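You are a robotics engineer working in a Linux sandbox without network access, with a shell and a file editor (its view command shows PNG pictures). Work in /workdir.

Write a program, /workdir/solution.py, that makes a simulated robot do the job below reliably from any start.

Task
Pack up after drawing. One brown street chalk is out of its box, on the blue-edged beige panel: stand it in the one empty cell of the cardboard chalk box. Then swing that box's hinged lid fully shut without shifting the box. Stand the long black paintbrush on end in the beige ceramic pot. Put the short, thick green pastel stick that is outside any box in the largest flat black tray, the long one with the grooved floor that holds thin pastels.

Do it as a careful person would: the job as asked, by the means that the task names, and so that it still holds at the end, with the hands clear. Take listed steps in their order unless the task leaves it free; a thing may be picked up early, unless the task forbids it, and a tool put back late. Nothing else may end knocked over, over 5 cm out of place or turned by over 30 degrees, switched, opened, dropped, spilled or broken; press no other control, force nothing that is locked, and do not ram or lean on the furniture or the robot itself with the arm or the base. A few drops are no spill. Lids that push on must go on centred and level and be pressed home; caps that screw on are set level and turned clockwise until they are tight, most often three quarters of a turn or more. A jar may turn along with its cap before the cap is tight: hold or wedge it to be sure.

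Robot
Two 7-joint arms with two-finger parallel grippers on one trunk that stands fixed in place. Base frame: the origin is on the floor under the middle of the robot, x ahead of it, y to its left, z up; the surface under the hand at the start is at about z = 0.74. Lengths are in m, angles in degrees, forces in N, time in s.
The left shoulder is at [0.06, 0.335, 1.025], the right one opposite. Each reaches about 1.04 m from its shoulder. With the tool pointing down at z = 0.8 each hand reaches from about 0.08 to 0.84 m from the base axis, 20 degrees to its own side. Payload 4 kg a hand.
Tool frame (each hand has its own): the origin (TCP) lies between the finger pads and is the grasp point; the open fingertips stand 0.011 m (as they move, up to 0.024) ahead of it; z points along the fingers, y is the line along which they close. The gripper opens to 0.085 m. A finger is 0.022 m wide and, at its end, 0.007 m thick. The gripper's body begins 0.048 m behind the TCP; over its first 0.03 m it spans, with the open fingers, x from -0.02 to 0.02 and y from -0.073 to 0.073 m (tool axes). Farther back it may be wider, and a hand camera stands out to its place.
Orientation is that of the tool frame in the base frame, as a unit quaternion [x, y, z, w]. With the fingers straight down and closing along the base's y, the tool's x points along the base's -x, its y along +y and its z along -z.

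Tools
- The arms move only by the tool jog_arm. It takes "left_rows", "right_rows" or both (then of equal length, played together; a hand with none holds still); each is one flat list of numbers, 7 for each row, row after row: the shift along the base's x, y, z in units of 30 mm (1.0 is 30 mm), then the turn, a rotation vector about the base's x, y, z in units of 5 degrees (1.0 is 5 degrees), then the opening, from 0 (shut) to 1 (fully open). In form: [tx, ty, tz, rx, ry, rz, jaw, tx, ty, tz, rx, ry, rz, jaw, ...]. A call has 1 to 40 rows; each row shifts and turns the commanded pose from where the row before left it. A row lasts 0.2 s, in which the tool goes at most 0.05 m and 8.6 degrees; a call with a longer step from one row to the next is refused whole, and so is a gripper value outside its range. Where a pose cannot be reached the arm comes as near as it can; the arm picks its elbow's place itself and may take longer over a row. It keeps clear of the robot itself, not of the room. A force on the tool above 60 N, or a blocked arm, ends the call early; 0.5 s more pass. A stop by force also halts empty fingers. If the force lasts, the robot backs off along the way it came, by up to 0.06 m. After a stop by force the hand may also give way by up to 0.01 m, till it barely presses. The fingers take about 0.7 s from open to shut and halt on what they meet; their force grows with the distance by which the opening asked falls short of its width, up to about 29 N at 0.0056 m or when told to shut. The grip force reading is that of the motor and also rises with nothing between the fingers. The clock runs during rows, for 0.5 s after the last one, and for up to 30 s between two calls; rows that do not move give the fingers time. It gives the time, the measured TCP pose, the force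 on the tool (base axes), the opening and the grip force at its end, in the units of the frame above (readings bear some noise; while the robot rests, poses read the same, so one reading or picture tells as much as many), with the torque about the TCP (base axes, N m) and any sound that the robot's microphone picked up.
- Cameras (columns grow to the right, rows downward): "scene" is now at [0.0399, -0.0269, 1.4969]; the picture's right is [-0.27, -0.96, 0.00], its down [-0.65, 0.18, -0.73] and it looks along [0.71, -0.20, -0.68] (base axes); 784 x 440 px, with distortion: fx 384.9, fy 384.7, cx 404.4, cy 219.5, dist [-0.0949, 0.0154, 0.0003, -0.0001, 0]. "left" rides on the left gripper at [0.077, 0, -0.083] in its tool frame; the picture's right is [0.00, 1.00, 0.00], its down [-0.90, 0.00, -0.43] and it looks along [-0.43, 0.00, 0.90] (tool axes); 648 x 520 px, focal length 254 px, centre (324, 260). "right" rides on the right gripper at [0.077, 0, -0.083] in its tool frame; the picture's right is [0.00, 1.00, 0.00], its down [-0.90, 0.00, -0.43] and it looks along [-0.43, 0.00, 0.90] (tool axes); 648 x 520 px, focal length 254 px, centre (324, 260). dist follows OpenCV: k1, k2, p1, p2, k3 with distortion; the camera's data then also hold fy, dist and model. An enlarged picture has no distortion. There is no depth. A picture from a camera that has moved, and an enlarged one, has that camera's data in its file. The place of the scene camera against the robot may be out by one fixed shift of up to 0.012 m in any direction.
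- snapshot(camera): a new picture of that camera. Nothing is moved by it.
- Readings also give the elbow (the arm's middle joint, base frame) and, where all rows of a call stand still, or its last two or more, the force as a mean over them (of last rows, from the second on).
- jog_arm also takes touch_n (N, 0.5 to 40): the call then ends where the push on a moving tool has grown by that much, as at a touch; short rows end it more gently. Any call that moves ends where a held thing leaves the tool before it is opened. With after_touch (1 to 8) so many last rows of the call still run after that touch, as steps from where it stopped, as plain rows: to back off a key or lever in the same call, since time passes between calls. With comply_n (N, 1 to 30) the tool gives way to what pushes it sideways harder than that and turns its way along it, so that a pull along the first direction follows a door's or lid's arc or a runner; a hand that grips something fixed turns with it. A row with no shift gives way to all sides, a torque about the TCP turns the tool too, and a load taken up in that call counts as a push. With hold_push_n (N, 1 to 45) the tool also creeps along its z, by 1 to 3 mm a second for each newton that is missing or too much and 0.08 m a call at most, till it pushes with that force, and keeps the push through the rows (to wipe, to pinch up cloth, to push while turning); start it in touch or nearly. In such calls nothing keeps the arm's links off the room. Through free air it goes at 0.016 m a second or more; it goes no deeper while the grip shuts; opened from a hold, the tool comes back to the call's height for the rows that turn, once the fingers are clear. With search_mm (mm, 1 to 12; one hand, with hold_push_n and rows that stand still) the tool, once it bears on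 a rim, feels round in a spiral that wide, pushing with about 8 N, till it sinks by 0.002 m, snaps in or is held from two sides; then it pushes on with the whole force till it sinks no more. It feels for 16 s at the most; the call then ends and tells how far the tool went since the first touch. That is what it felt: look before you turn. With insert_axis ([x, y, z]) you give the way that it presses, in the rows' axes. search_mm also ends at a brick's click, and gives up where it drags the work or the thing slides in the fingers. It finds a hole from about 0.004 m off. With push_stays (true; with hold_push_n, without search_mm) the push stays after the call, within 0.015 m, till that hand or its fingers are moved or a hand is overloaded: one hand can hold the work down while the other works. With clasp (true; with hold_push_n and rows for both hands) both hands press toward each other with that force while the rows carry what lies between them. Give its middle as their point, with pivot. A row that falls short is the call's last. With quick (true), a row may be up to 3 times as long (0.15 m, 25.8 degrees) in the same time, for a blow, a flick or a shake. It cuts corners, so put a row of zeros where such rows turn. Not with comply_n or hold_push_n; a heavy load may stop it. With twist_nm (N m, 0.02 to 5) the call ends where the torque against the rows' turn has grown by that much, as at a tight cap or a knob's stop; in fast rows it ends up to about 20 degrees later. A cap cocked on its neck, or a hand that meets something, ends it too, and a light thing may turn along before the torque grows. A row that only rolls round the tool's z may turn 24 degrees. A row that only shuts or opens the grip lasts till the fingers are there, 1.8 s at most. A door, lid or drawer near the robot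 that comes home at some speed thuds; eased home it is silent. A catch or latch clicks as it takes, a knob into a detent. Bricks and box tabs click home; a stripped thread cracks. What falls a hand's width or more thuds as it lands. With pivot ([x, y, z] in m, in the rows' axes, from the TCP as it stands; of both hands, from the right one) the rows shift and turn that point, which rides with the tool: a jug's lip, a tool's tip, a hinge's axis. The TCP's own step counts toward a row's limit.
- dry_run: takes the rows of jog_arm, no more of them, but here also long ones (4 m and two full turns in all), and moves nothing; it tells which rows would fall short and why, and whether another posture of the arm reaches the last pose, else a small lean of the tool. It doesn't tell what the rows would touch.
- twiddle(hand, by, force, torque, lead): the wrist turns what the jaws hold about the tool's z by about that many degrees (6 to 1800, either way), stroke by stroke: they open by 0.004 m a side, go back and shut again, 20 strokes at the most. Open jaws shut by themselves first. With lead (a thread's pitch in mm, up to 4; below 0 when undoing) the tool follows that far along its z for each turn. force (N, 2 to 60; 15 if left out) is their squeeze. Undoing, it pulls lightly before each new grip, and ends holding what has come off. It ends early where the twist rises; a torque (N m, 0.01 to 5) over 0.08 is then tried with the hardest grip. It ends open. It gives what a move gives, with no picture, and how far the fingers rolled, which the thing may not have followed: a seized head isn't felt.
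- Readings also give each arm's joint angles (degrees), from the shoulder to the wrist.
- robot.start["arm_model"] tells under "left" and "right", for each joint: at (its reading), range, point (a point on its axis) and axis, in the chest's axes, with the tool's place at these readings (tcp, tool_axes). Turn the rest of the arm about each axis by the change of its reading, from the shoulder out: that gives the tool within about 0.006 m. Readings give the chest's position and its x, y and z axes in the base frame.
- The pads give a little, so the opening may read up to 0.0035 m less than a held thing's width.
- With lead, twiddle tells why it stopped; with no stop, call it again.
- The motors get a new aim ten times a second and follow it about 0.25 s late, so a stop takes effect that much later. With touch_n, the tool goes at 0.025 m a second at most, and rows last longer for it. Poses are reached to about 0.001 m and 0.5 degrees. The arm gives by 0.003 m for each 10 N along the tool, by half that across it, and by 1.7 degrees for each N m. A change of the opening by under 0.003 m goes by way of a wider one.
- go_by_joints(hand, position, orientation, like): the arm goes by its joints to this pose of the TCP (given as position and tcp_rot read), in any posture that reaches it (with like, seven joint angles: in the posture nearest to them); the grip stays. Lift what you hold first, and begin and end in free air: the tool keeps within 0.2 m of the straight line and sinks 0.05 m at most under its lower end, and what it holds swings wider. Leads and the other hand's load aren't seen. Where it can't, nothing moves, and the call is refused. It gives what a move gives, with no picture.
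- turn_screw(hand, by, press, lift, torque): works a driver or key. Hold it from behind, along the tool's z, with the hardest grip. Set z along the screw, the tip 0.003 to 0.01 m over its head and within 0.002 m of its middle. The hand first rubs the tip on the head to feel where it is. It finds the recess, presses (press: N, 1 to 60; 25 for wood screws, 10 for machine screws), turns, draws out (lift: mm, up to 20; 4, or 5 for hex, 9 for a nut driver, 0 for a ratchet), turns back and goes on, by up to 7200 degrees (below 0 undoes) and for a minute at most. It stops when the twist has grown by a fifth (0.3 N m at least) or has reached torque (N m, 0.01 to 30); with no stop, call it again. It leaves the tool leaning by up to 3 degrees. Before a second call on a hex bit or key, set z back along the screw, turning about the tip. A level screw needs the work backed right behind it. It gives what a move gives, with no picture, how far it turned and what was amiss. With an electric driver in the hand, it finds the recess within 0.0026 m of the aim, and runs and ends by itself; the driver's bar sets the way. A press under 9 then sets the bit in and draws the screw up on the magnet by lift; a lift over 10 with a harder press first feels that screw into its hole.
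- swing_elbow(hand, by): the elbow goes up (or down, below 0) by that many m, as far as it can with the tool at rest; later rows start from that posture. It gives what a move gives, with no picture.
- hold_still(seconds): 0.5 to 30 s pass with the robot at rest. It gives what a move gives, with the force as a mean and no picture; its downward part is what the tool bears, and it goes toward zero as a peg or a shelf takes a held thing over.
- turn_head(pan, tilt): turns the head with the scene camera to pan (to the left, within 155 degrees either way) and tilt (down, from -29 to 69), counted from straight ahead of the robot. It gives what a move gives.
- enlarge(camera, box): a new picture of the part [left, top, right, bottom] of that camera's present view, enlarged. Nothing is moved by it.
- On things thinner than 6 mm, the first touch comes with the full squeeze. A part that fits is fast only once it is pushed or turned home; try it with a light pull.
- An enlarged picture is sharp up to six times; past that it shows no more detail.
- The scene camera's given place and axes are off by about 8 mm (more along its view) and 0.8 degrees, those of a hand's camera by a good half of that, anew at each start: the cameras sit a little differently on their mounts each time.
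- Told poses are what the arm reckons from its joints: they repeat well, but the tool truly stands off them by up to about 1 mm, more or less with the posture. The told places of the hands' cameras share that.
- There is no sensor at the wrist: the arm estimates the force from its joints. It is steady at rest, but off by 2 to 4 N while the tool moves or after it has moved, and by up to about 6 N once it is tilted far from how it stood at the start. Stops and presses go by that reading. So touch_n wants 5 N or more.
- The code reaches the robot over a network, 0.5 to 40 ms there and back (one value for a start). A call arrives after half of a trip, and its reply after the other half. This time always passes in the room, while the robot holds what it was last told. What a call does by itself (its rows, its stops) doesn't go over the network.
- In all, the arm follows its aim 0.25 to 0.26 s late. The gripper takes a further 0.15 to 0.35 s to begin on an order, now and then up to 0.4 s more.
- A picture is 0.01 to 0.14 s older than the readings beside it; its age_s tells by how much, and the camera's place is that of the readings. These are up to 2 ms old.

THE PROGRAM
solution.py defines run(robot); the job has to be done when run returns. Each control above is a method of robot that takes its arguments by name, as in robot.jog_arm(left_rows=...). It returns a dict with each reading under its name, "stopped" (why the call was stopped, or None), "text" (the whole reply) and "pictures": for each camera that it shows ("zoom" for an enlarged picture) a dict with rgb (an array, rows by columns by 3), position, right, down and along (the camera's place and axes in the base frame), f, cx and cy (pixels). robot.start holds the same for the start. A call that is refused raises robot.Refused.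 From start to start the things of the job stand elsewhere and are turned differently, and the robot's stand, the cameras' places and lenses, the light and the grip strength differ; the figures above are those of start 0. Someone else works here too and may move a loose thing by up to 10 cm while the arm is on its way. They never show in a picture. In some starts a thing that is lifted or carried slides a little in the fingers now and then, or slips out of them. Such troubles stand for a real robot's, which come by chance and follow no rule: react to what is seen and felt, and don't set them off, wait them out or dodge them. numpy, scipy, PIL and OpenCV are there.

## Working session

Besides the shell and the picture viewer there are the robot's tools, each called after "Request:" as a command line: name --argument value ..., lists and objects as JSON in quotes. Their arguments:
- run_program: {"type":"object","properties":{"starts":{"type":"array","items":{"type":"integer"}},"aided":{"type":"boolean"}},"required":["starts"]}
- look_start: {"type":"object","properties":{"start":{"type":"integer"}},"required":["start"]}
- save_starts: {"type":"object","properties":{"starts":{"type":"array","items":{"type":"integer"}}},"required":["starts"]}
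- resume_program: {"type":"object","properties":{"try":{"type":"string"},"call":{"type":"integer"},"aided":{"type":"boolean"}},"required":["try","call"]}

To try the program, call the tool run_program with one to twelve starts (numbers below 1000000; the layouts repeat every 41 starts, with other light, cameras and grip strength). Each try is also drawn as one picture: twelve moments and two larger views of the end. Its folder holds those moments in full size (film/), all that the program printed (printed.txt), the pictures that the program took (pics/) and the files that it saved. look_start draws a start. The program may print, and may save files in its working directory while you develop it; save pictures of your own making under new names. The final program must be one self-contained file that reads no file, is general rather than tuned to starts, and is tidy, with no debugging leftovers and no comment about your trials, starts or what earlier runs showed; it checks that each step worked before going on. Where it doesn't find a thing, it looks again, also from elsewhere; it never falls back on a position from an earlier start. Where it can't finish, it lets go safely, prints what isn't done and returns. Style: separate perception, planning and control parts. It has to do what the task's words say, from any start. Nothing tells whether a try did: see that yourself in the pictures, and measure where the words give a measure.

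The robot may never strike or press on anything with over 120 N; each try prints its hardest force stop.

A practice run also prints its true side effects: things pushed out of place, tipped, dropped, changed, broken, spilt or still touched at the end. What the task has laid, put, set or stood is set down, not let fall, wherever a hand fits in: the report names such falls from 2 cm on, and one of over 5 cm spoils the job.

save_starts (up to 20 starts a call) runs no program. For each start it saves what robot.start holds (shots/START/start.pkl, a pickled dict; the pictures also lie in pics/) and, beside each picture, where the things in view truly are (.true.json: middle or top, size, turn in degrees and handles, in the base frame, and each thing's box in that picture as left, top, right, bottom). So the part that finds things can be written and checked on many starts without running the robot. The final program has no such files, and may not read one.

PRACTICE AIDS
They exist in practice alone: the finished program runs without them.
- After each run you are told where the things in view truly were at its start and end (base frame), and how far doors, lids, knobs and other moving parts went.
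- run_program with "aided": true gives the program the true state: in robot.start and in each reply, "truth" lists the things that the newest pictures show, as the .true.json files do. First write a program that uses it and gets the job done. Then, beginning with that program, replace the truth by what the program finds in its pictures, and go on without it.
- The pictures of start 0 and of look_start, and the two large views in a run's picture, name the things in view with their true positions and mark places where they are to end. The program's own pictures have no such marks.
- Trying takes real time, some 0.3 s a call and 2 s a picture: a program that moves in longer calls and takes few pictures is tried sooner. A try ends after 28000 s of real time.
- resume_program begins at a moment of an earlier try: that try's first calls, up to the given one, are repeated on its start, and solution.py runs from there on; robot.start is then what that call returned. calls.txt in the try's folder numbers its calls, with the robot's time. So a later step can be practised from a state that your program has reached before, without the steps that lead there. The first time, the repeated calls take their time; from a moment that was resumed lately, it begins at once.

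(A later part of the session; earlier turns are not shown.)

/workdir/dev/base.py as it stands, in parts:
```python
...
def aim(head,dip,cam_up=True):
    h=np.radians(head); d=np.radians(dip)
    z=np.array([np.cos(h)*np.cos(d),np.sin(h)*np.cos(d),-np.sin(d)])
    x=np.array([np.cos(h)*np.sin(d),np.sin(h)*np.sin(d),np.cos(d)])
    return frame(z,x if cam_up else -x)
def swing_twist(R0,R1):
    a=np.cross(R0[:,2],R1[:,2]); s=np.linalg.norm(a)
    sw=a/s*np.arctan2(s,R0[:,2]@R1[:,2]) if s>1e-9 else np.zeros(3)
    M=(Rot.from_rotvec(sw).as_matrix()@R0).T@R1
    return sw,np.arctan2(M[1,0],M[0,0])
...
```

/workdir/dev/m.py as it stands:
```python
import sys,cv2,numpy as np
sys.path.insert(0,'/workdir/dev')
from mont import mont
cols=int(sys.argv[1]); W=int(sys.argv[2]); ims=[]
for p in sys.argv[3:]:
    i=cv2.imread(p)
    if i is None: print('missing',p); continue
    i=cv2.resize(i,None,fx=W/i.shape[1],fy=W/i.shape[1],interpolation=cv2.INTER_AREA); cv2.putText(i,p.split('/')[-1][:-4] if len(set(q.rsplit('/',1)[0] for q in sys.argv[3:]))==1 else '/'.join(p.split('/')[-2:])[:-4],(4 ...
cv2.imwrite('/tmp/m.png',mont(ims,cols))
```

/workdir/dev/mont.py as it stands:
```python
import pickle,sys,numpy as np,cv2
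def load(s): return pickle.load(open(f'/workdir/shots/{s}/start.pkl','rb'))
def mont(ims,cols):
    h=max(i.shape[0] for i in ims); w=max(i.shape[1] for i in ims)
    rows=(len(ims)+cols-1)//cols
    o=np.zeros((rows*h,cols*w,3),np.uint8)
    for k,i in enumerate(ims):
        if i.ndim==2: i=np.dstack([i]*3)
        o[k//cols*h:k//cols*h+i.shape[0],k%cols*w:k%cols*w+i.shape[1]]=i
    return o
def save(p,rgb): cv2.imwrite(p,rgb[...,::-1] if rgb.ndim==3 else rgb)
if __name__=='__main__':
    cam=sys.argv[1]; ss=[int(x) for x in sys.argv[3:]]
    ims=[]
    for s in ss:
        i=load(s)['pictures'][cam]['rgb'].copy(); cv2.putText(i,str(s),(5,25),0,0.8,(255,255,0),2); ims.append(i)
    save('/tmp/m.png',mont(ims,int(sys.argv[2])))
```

Request:
run_program --starts '[0]' --aided true

```text
start 0: the program ran to its end; ended at 86 s after 64 calls; force stops 0; side effects: none; picture: runs/009_start0/film.png
truly, at the start (base frame, m): street chalk middle [0.969, 0.212, 0.761], turned -135.0 degrees; empty cell of the chalk box top [0.641, 0.178, 0.743], turned -135.0 degrees; chalk box lid middle [0.7, 0.078, 0.875], turned to 101.0 degrees (shut 0.0, open 112.0); bristle brush middle [0.677, -0.121, 0.746], turned -127.0 degrees; pencil pot middle [0.945, -0.206, 0.788], turned 56.0 degrees; soft half stick middle [0.479, -0.095, 0.747], turned -171.0 degrees; slotted pastel tray top [0.938, -0.541, 0.752], turned -135.0 degrees; electric pencil sharpener middle [0.601, -0.297, 0.801], turned -135.0 degrees; shavings tray middle [0.592, -0.288, 0.765], turned -135.0 degrees; street chalk middle [0.579, 0.116, 0.778], turned -149.0 degrees; street chalk middle [0.6, 0.136, 0.778], turned -149.0 degrees; street chalk middle [0.599, 0.096, 0.778],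 turned -149.0 degrees; street chalk middle [0.621, 0.157, 0.778], turned -149.0 degrees; street chalk middle [0.62, 0.116, 0.778], turned -149.0 degrees; street chalk middle [0.641, 0.137, 0.778], turned -149.0 degrees
truly, at the end (base frame, m): street chalk middle [0.969, 0.212, 0.761], turned -135.0 degrees; empty cell of the chalk box top [0.641, 0.178, 0.743], turned -135.0 degrees; chalk box lid middle [0.649, 0.129, 0.816], turned to -0.0 degrees (shut 0.0, open 112.0); bristle brush middle [0.677, -0.121, 0.746], turned -127.0 degrees; pencil pot middle [0.945, -0.206, 0.788], turned 56.0 degrees; soft half stick middle [0.825, -0.426, 0.758], turned 135.0 degrees; slotted pastel tray top [0.938, -0.541, 0.752], turned -135.0 degrees; hard pastel middle [0.779, -0.444, 0.751], turned -45.0 degrees; hard pastel middle [0.771, -0.451, 0.751], turned -45.0 degrees; hard pastel middle [0.864, -0.414, 0.756], turned 133.0 degrees; hard pastel middle [0.864, -0.46, 0.758], turned -133.0 degrees; hard pastel middle [0.79, -0.487, 0.751], turned -45.0 degrees; hard pastel middle [0.874, -0.409, 0.757], turned 132.0 degrees; hard pastel middle [0.866, -0.387, 0.751], turned -45.0 degrees; hard pastel middle [0.875, -0.379, 0.751], turned -45.0 degrees; hard pastel middle [0.883, -0.372, 0.751], turned -45.0 degrees
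truly, parts that move: chalk box lid turns from 0 (shut) to 112 (open) degrees: 101 at the start, -0 to 101 on the way, -0 at the end
.961 -0.206  0.883] err [-0.9 -0.2 -0.8] 0.4 q [ -14  100 -100   64  165   53  -68] F [1.5, 0.7, -1.7] w 0.0  
    bristle brush [{'centre': [0.677, -0.121, 0.746], 'yaw': -127.0, 'tilt': 0, 'foot_top_z': [0.74, 0.752]}]
    pencil pot [{'centre': [0.945, -0.206, 0.788], 'yaw': 56.0, 'tilt': 0, 'foot_top_z': [0.74, 0.835]}]
grip right 0.5 0.0429 0.0 [1.7, 0.8, -1.8] None
    bristle brush [{'centre': [0.677, -0.121, 0.746], 'yaw': -127.0, 'tilt': 0, 'foot_top_z': [0.74, 0.752]}]
    pencil pot [{'centre': [0.945, -0.206, 0.788], 'yaw': 56.0, 'tilt': 0, 'foot_top_z': [0.74, 0.835]}]
r [ 0.867 -0.206  0.917] err [-0.6 -0.4 -0.7] 0.4 q [ -21   99 -100   87  164   70  -71] F [1.2, 0.7, -3.1] w 0.0429  
    bristle brush [{'centre': [0.677, -0.121, 0.746], 'yaw': -127.0, 'tilt': 0, 'foot_top_z': [0.74, 0.752]}]
    pencil pot [{'centre': [0.945, -0.206, 0.788], 'yaw': 56.0, 'tilt': 0, 'foot_top_z': [0.74, 0.835]}]
r [ 0.6  -0.15  1.05] err [1.3 0.7 0. ] 0.8 q [ -12   71 -119   90  101  113  -75] F [1.3, 1.3, -1.5] w 0.0429  
r [ 0.473 -0.095  0.917] err [-0.2  0.3  1. ] 0.5 q [ -10   69 -103  115   91   96   83] F [0.5, 0.9, 0.2] w 0.0429  
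r [ 0.473 -0.095  0.767] err [0.7 0.5 0.1] 0.5 q [ -8  84 -86 122 111  91  74] F [0.7, 1.4, -0.9] w 0.0429  
grip right 0 0.0139 28.4 [0.7, 1.8, -0.8] None
r [ 0.473 -0.095  0.967] err [ 0.2 -0.2  0.9] 0.2 q [ -11   64 -107  110   85   98   87] F [0.7, 0.6, -2.3] w 0.0139  
    soft half stick [{'centre': [0.479, -0.094, 0.946], 'yaw': -171.0, 'tilt': 1, 'foot_top_z': [0.939, 0.954]}, {'centre': [0.686, -0.233, 0.747], 'yaw': -135.0, 'tilt': 0, 'foot_top_z': [0.74, 0.754]}, {'centre': [0.791, 0.033, 0.747], 'yaw': -125.0, 'tilt': 0, 'foot_top_z': [0.74, 0.754]}]
r [ 0.798 -0.425  0.935] err [1.  0.2 0.4] 0.4 q [-19  74 -92  45 104  94 111] F [0.7, 0.8, -0.8] w 0.0139  
r [ 0.818 -0.425  0.795] err [-0.1  1.   0.3] 0.2 q [-20  86 -88  49 109  84 105] F [0.8, 0.0, -1.8] w 0.0139  
r [ 0.818 -0.425  0.76 ] err [ 0.   0.1 20.9] 0.3 q [-20  86 -86  49 109  83 104] F [1.9, 0.4, -1.0] w 0.0139 stopped in row 11 (right hand): the force on the tool change 
    soft half stick [{'centre': [0.822, -0.429, 0.76], 'yaw': 135.0, 'tilt': 1, 'foot_top_z': [0.752, 0.767]}]
grip right 0.3 0.0261 0.9 [2.4, 2.1, -1.3] None
r [ 0.798 -0.425  0.895] err [-0.6 -0.6 -0.1] 0.3 q [-21  77 -89  50 103  91 107] F [1.2, 0.4, -1.5] w 0.0261  
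    soft half stick [{'centre': [0.825, -0.426, 0.758], 'yaw': 135.0, 'tilt': 46, 'foot_top_z': [0.748, 0.768]}]
```

```bash
cd /workdir/runs/009_start0; head -42 printed.txt | cut -c1-170;  python3 ../../dev/m.py 4 390 ./l85.png ./l50.png ./l00.png ./l000.png ./b00.png ./b0.png ./b1.png ./b3s.png ./b3.png ./s0.png ./s2.png ./s5.png
```

```text
r [ 0.3  -0.42  1.1 ] err [ 0.2 -0.5 -0.5] 0.2 q [ -94   37 -121  102   31   97  152] F [1.8, 0.4, -0.7] w 0.0851  
l [0.732 0.038 0.997] err [-0.1  0.6  0.8] 0.3 q [ 15  47 -27  54  32  61 149] F [2.8, 0.3, 1.1] w 0.0  
l [0.722 0.047 0.928] err [ 0.5  0.2 -0.6] 0.1 q [ 14  48 -26  65  35  50 144] F [1.5, -0.8, 0.8] w 0.0  
l [0.696 0.074 0.936] err [-0.3 -0.4 -0.5] 0.4 q [ 11  43 -26  73  35  47 143] F [0.9, -0.2, 0.2] w 0.0  
    chalk box lid [{'centre': [0.69, 0.088, 0.876], 'now': 88.1, 'pivot': [0.691, 0.086, 0.816]}]
l [0.683 0.086 0.938] err [-0.1  0.2  0.1] 0.7 q [ 10  41 -26  77  34  46 143] F [1.2, -0.7, 1.8] w 0.0  
    chalk box lid [{'centre': [0.684, 0.094, 0.875], 'now': 80.3, 'pivot': [0.691, 0.086, 0.816]}]
l [0.671 0.098 0.937] err [ 0.5  0.7 -0.2] 0.1 q [  8  39 -26  81  35  43 142] F [1.4, 0.5, 1.0] w 0.0  
    chalk box lid [{'centre': [0.679, 0.099, 0.873], 'now': 72.2, 'pivot': [0.691, 0.086, 0.816]}]
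l [0.659 0.11  0.933] err [ 0.3 -0.1  0.6] 0.1 q [  7  37 -26  85  35  40 142] F [0.2, -1.4, 1.2] w 0.0  
    chalk box lid [{'centre': [0.672, 0.105, 0.869], 'now': 63.4, 'pivot': [0.691, 0.086, 0.816]}]
l [0.642 0.127 0.922] err [ 0.2  0.1 -0.4] 0.1 q [  5  36 -26  91  36  36 141] F [0.1, 0.2, 1.1] w 0.0  
    chalk box lid [{'centre': [0.663, 0.114, 0.861], 'now': 48.6, 'pivot': [0.691, 0.086, 0.816]}]
l [0.628 0.141 0.905] err [-1.  -0.9 -0.1] 0.1 q [  5  35 -25  96  38  32 139] F [1.8, -0.5, 0.6] w 0.0  
    chalk box lid [{'centre': [0.656, 0.121, 0.85], 'now': 34.3, 'pivot': [0.691, 0.086, 0.816]}]
l [0.617 0.152 0.883] err [ 0.1  0.7 -0.2] 0.1 q [  5  35 -22 100  40  27 137] F [1.3, -0.3, 2.1] w 0.0  
    chalk box lid [{'centre': [0.652, 0.126, 0.837], 'now': 20.6, 'pivot': [0.691, 0.086, 0.816]}]
l [0.613 0.156 0.867] err [ 0.2 -0.1 -0.2] 0.2 q [  6  36 -20 102  42  24 135] F [1.0, 0.0, 1.8] w 0.0  
    chalk box lid [{'centre': [0.65, 0.128, 0.828], 'now': 11.1, 'pivot': [0.691, 0.086, 0.816]}]
l [0.61  0.159 0.838] err [0.2 0.3 6.7] 0.5 q [  8  37 -16 104  45  20 131] F [0.5, -0.7, 2.1] w 0.0 stopped in row 10 (left hand): the force on the tool changed ['heard:
    chalk box lid [{'centre': [0.649, 0.129, 0.816], 'now': -0.0, 'pivot': [0.691, 0.086, 0.816]}]
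l [0.61  0.159 0.958] err [-0.1 -0.5 -0.1] 0.3 q [ -2  29 -31  96  33  38 144] F [2.3, -1.6, 0.3] w 0.0  
    chalk box lid [{'centre': [0.649, 0.129, 0.816], 'now': -0.0, 'pivot': [0.691, 0.086, 0.816]}]
l [0.4  0.42 1.1 ] err [ 0.4 -0.6 -0.6] 0.7 q [-73  18 -77  90  17  86 176] F [1.1, 1.1, 0.5] w 0.0  
r [ 0.662 -0.141  0.926] err [-27.3 -19.9  12.5] 3.8 q [  -6   78 -111   58   91  114  175] F [0.9, 1.0, -0.3] w 0.0419  ['right hand out of reach, approached as far as t
r [ 0.662 -0.141  0.806] err [-23.7 -15.3 104.1] 3.3 q [  -5   85 -119   61  101  118  175] F [-0.1, -0.2, -0.4] w 0.0419  ['right hand out of reach, approached as far as
r [ 0.662 -0.141  0.766] err [-17.5 -14.2 105. ] 3.3 q [  -8   81 -102   62   88  105  175] F [0.6, 1.2, -1.9] w 0.0419  ['right hand out of reach, approached as far as t
grip right 0 0.0 23.1 [0.9, 0.7, -1.8] None
r [ 0.662 -0.141  0.966] err [-16.6 -14.2 -92.9] 3.3 q [  -8   82 -105   61   90  106  175] F [0.4, 0.0, -2.1] w 0.0  ['right hand out of reach, approached as far as the 
    bristle brush [{'centre': [0.677, -0.121, 0.746], 'yaw': -127.0, 'tilt': 0, 'foot_top_z': [0.74, 0.752]}]
r [ 0.841 -0.206  1.013] err [-0.5  1.9 -0.7] 0.3 q [ -17   97 -115   91  161   82  -60] F [0.0, 1.3, -3.0] w 0.0  
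    bristle brush [{'centre': [0.677, -0.121, 0.746], 'yaw': -127.0, 'tilt': 0, 'foot_top_z': [0.74, 0.752]}]
r [ 0.983 -0.206  0.986] err [-0.4 -0.2  0.6] 0.4 q [  -9   94 -112   56  157   56  -54] F [0.6, 0.9, -2.2] w 0.0  
    bristle brush [{'centre': [0.677, -0.121, 0.746], 'yaw': -127.0, 'tilt': 0, 'foot_top_z': [0.74, 0.752]}]
r [ 0.961 -0.206  0.883] err [-0.9 -0.2 -0.8] 0.4 q [ -14  100 -100   64  165   53  -68] F [1.5, 0.7, -1.7] w 0.0  
    bristle brush [{'centre': [0.677, -0.121, 0.746], 'yaw': -127.0, 'tilt': 0, 'foot_top_z': [0.74, 0.752]}]
    pencil pot [{'centre': [0.945, -0.206, 0.788], 'yaw': 56.0, 'tilt': 0, 'foot_top_z': [0.74, 0.835]}]
grip right 0.5 0.0429 0.0 [1.7, 0.8, -1.8] None
    bristle brush [{'centre': [0.677, -0.121, 0.746], 'yaw': -127.0, 'tilt': 0, 'foot_top_z': [0.74, 0.752]}]
    pencil pot [{'centre': [0.945, -0.206, 0.788], 'yaw': 56.0, 'tilt': 0, 'foot_top_z': [0.74, 0.835]}]
r [ 0.867 -0.206  0.917] err [-0.6 -0.4 -0.7] 0.4 q [ -21   99 -100   87  164   70  -71] F [1.2, 0.7, -3.1] w 0.0429  
    bristle brush [{'centre': [0.677, -0.121, 0.746], 'yaw': -127.0, 'tilt': 0, 'foot_top_z': [0.74, 0.752]}]
```

View /tmp/m.png

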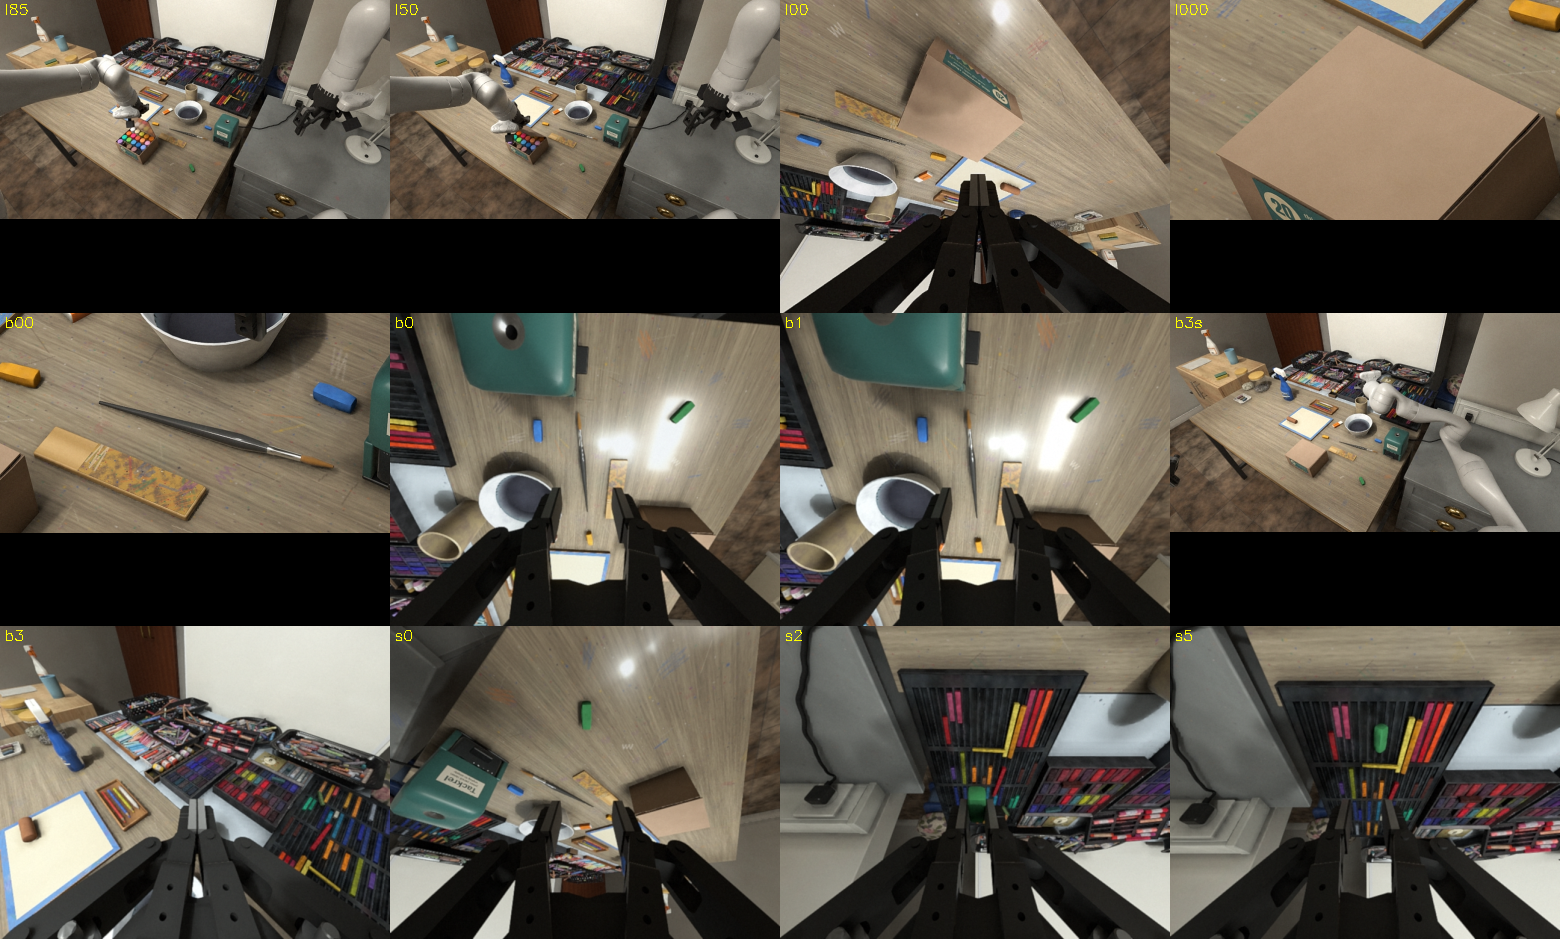

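```bash
cd /workdir; grep -o "heard.*" runs/009_start0/printed.txt; grep -o "right hand out of.*" runs/009_start0/printed.txt | head -2; cat > /tmp/k.py <<'E'
import sys; sys.path.insert(0,'/workdir/dev')
from base import *; from mont import load
s=load(0)
class Chain:
    def __init__(c,m,chest):
        c.q0=np.radians(m['at']); c.ax=np.array(m['axis']); c.ax/=np.linalg.norm(c.ax,axis=1)[:,None]; c.pt=np.array(m['point'])+chest; c.tcp=np.array(m['tcp'])+chest; c.R=np.array(m['tool_axes']).T
    def fk(c,q):
        R=np.eye(3); t=np.zeros(3); P=[];A=[]
        for a,p,d in zip(c.ax,c.pt,q-c.q0):
            P.append(R@p+t); A.append(R@a)
            r=cv2.Rodrigues(a*d)[0]; t=t+R@(p-r@p); R=R@r
        return R@c.tcp+t,R@c.R,np.array(P),np.array(A)
    def step(c,q,p,R,w):
        for _ in range(4):
            x,M,P,A=c.fk(q)
            J=np.vstack([np.cross(A,x-P).T,A.T*.3]); e=np.r_[p-x,.3*cv2.Rodrigues(R@M.T)[0].ravel()]
            q=q+w*(J.T@np.linalg.solve((J*w)@J.T+1e-5*np.eye(6),e))
        return q
    def follow(c,q,p,R,tw_sign=None,w=np.ones(7)):
        p0,R0,_,_=c.fk(q); sw,tw=swing_twist(R0,R)
        if tw_sign and np.sign(tw)!=tw_sign: tw+=2*np.pi*tw_sign
        for k in np.linspace(0,1,30)[1:]:
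            q=c.step(q,p0+(np.array(p)-p0)*k,Rot.from_rotvec(sw*k).as_matrix()@R0@Rot.from_rotvec([0,0,tw*k]).as_matrix(),w)
        return q
L=Chain(s['arm_model']['left'],np.array(s['chest position'])); Rr=Chain(s['arm_model']['right'],np.array(s['chest position']))
def t(c,q,p,R,real,sg=None):
    q=c.follow(np.radians(q),p,R,sg); print(np.degrees(q).round(),real, (c.fk(np.radians(real))[0]-p).round(3))
D=aim(0,90,False)
t(L,np.degrees(L.q0),[.35,.5,1.1],D,[-91.7, 33.5, -101.8, 91.7, 32.7, 94.8, 171.0])
t(Rr,np.degrees(Rr.q0),[.25,-.45,1.1],D,[-104.0, 41.2, -129.3, 105.6, 31.4, 101.5, 153.5])
t(L,[-91.7, 33.5, -101.8, 91.7, 32.7, 94.8, 171.0],[.62,.2,1.],D,[-10.9, 51.9, -64.9, 57.7, 45.6, 92.9, 140.9])
t(L,np.degrees(L.q0),[.7,.3,1.05],aim(-2,50),[3.8, 21.6, 1.6, 92.6, -1.1, 25.8, 0.3],-1)
t(L,np.degrees(L.q0),[.75,.33,1.0],aim(-30,50),[-17.5, 35.6, -11.2, 79.8, -30.7, 37.1, 59.9],-1)
t(L,[-1.6, 71.4, -7.7, 24.4, 2.7, 86.6, 118.7],[0.727,0.327,0.834],aim(-30,35),[-49.2, 69.2, -59.0, 102.0, -32.6, -10.1, 98.8])
t(L,[-49.5, 75.8, -59.6, 101.3, -28.8, -12.9, 100.6],[0.7,0.29,0.93],aim(-35,55,False),[-37.4, 47.5, -54.5, 89.2, -148.0, -30.8, 15.3],-1)
t(Rr,[  -8,82,-105,61,90,106,175],[0.841,-0.206,1.013],aim(0,20),[-17,97,-115,91,161,82,-60],1)
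t(Rr,[-12,71,-119,90,101,113,-75],[0.473,-0.095,0.917],aim(9,65,False),[-10,69,-103,115,91,96,83],-1)
E
python3 /tmp/k.py
```

```text
heard: thud']
right hand out of reach, approached as far as the arm can: row 13 (row']
right hand out of reach, approached as far as the arm can: row 2 (row ']
[-40.   4. -10.  93.   1.  84. 210.] [-91.7, 33.5, -101.8, 91.7, 32.7, 94.8, 171.0] [-0.     0.     0.001]
[-104.   41. -129.  106.   31.  101.  153.] [-104.0, 41.2, -129.3, 105.6, 31.4, 101.5, 153.5] [0.001 0.001 0.001]
[-11.  51. -64.  58.  45.  92. 141.] [-10.9, 51.9, -64.9, 57.7, 45.6, 92.9, 140.9] [ 0.    -0.    -0.001]
[ 4. 22.  2. 93. -0. 26. -0.] [3.8, 21.6, 1.6, 92.6, -1.1, 25.8, 0.3] [ 0. -0.  0.]
[-17.  36. -11.  79. -31.  37.  61.] [-17.5, 35.6, -11.2, 79.8, -30.7, 37.1, 59.9] [-0.001 -0.     0.   ]
[-49.  69. -59. 102. -32. -10.  98.] [-49.2, 69.2, -59.0, 102.0, -32.6, -10.1, 98.8] [-0.    -0.001  0.001]
[  5.  36.  19.  91. -57.  42. -96.] [-37.4, 47.5, -54.5, 89.2, -148.0, -30.8, 15.3] [0.001 0.    0.002]
[ -14.  103. -125.   91.  166.   85.  -50.] [-17, 97, -115, 91, 161, 82, -60] [-0.001  0.007 -0.001]
[  -8.   77. -110.  115.   94.  107.   83.] [-10, 69, -103, 115, 91, 96, 83] [0.003 0.002 0.003]
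```

```bash
cd /workdir; python3 - <<'E'
import sys; sys.path.insert(0,'dev')
from mont import load
import numpy as np
from scipy.spatial.transform import Rotation as Rot
np.set_printoptions(suppress=True,precision=4,linewidth=200)
for s in range(0,30,2):
    d=load(s); p=d['pictures']; o=[]
    for h in('left','right'):
        R=Rot.from_quat(d[h+'_tcp_rot']).as_matrix(); o+= [R.T@(p[h]['position']-d[h+'_position']),p[h]['f']]
    print(s,p['scene']['position'],p['scene']['f'],d['head pan, tilt'],*o,np.round(d['left_position'],2),np.round(d['right_position'],2))
E
```

```text
0 [ 0.0399 -0.0269  1.4969] 384.9 [-15.7, 42.7] [ 0.0771 -0.0002 -0.0827] 254.1 [ 0.0754  0.0008 -0.0826] 254.1 [0.42 0.19 1.16] [ 0.4  -0.23  1.12]
2 [ 0.0258 -0.0353  1.4817] 323.9 [-23.4, 51.9] [ 0.0767 -0.0002 -0.0829] 254.1 [ 0.0774 -0.0015 -0.0825] 254.1 [0.44 0.14 1.09] [ 0.35 -0.13  1.17]
4 [ 0.03   -0.026   1.4825] 375.3 [-16.8, 51.4] [ 0.0768 -0.     -0.083 ] 254.1 [ 0.0787 -0.0004 -0.0827] 254.1 [0.43 0.17 1.11] [ 0.41 -0.21  1.16]
6 [ 0.0448 -0.0252  1.5051] 406.9 [-14.0, 38.1] [ 0.0768 -0.0003 -0.0832] 254.1 [ 0.078   0.0007 -0.0826] 254.1 [0.42 0.18 1.08] [ 0.43 -0.16  1.06]
8 [ 0.0399 -0.      1.4909] 327.0 [0.0, 46.2] [ 0.0768  0.0001 -0.083 ] 254.1 [ 0.0782  0.0007 -0.0827] 254.1 [0.42 0.18 1.07] [ 0.48 -0.26  1.07]
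10 [ 0.0299 -0.0424  1.4908] 345.6 [-26.3, 46.3] [ 0.0767 -0.0001 -0.0831] 254.1 [ 0.0768  0.0012 -0.0829] 254.1 [0.42 0.18 1.06] [ 0.4  -0.22  1.13]
12 [ 0.0252 -0.0282  1.478 ] 328.1 [-19.2, 54.3] [ 0.0768  0.0001 -0.0831] 254.1 [ 0.0788 -0.0006 -0.0825] 254.1 [0.41 0.21 1.1 ] [ 0.43 -0.17  1.12]
14 [0.0429 0.0038 1.4958] 406.3 [2.2, 43.3] [ 0.0769  0.0001 -0.0832] 254.1 [ 0.0757  0.0013 -0.0824] 254.1 [0.37 0.09 1.14] [ 0.41 -0.22  1.1 ]
16 [ 0.0374 -0.0403  1.5007] 324.2 [-23.3, 40.5] [ 0.0771  0.     -0.0831] 254.1 [ 0.077  -0.0017 -0.0826] 254.1 [0.42 0.2  1.14] [ 0.35 -0.13  1.17]
18 [ 0.0355 -0.0352  1.4942] 404.1 [-21.0, 44.3] [ 0.0767 -0.0001 -0.083 ] 254.1 [ 0.0767  0.0012 -0.0825] 254.1 [0.42 0.19 1.13] [ 0.41 -0.21  1.09]
20 [ 0.0477 -0.0054  1.5048] 359.7 [-3.0, 38.2] [ 0.0767  0.     -0.0826] 254.1 [ 0.0761 -0.0011 -0.0827] 254.1 [0.31 0.57 1.15] [ 0.43 -0.17  1.06]
22 [0.0414 0.0057 1.4934] 419.3 [3.3, 44.7] [ 0.077   0.0004 -0.0828] 254.1 [ 0.0741 -0.0009 -0.0786] 254.1 [0.41 0.22 1.15] [ 0.42 -0.19  1.12]
24 [ 0.0368 -0.0137  1.4878] 355.1 [-8.4, 48.0] [ 0.0768  0.0002 -0.0828] 254.1 [ 0.0748  0.0001 -0.0824] 254.1 [0.31 0.57 1.13] [ 0.43 -0.17  1.09]
26 [ 0.0417 -0.028   1.5006] 391.8 [-16.0, 40.6] [ 0.0769  0.     -0.0829] 254.1 [ 0.0781 -0.0011 -0.0825] 254.1 [0.44 0.14 1.11] [ 0.41 -0.21  1.11]
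28 [ 0.0434 -0.0313  1.5057] 410.1 [-17.5, 37.8] [ 0.0768  0.     -0.0827] 254.1 [ 0.0758 -0.001  -0.0826] 254.1 [0.42 0.19 1.14] [ 0.46 -0.28  1.1 ]
```

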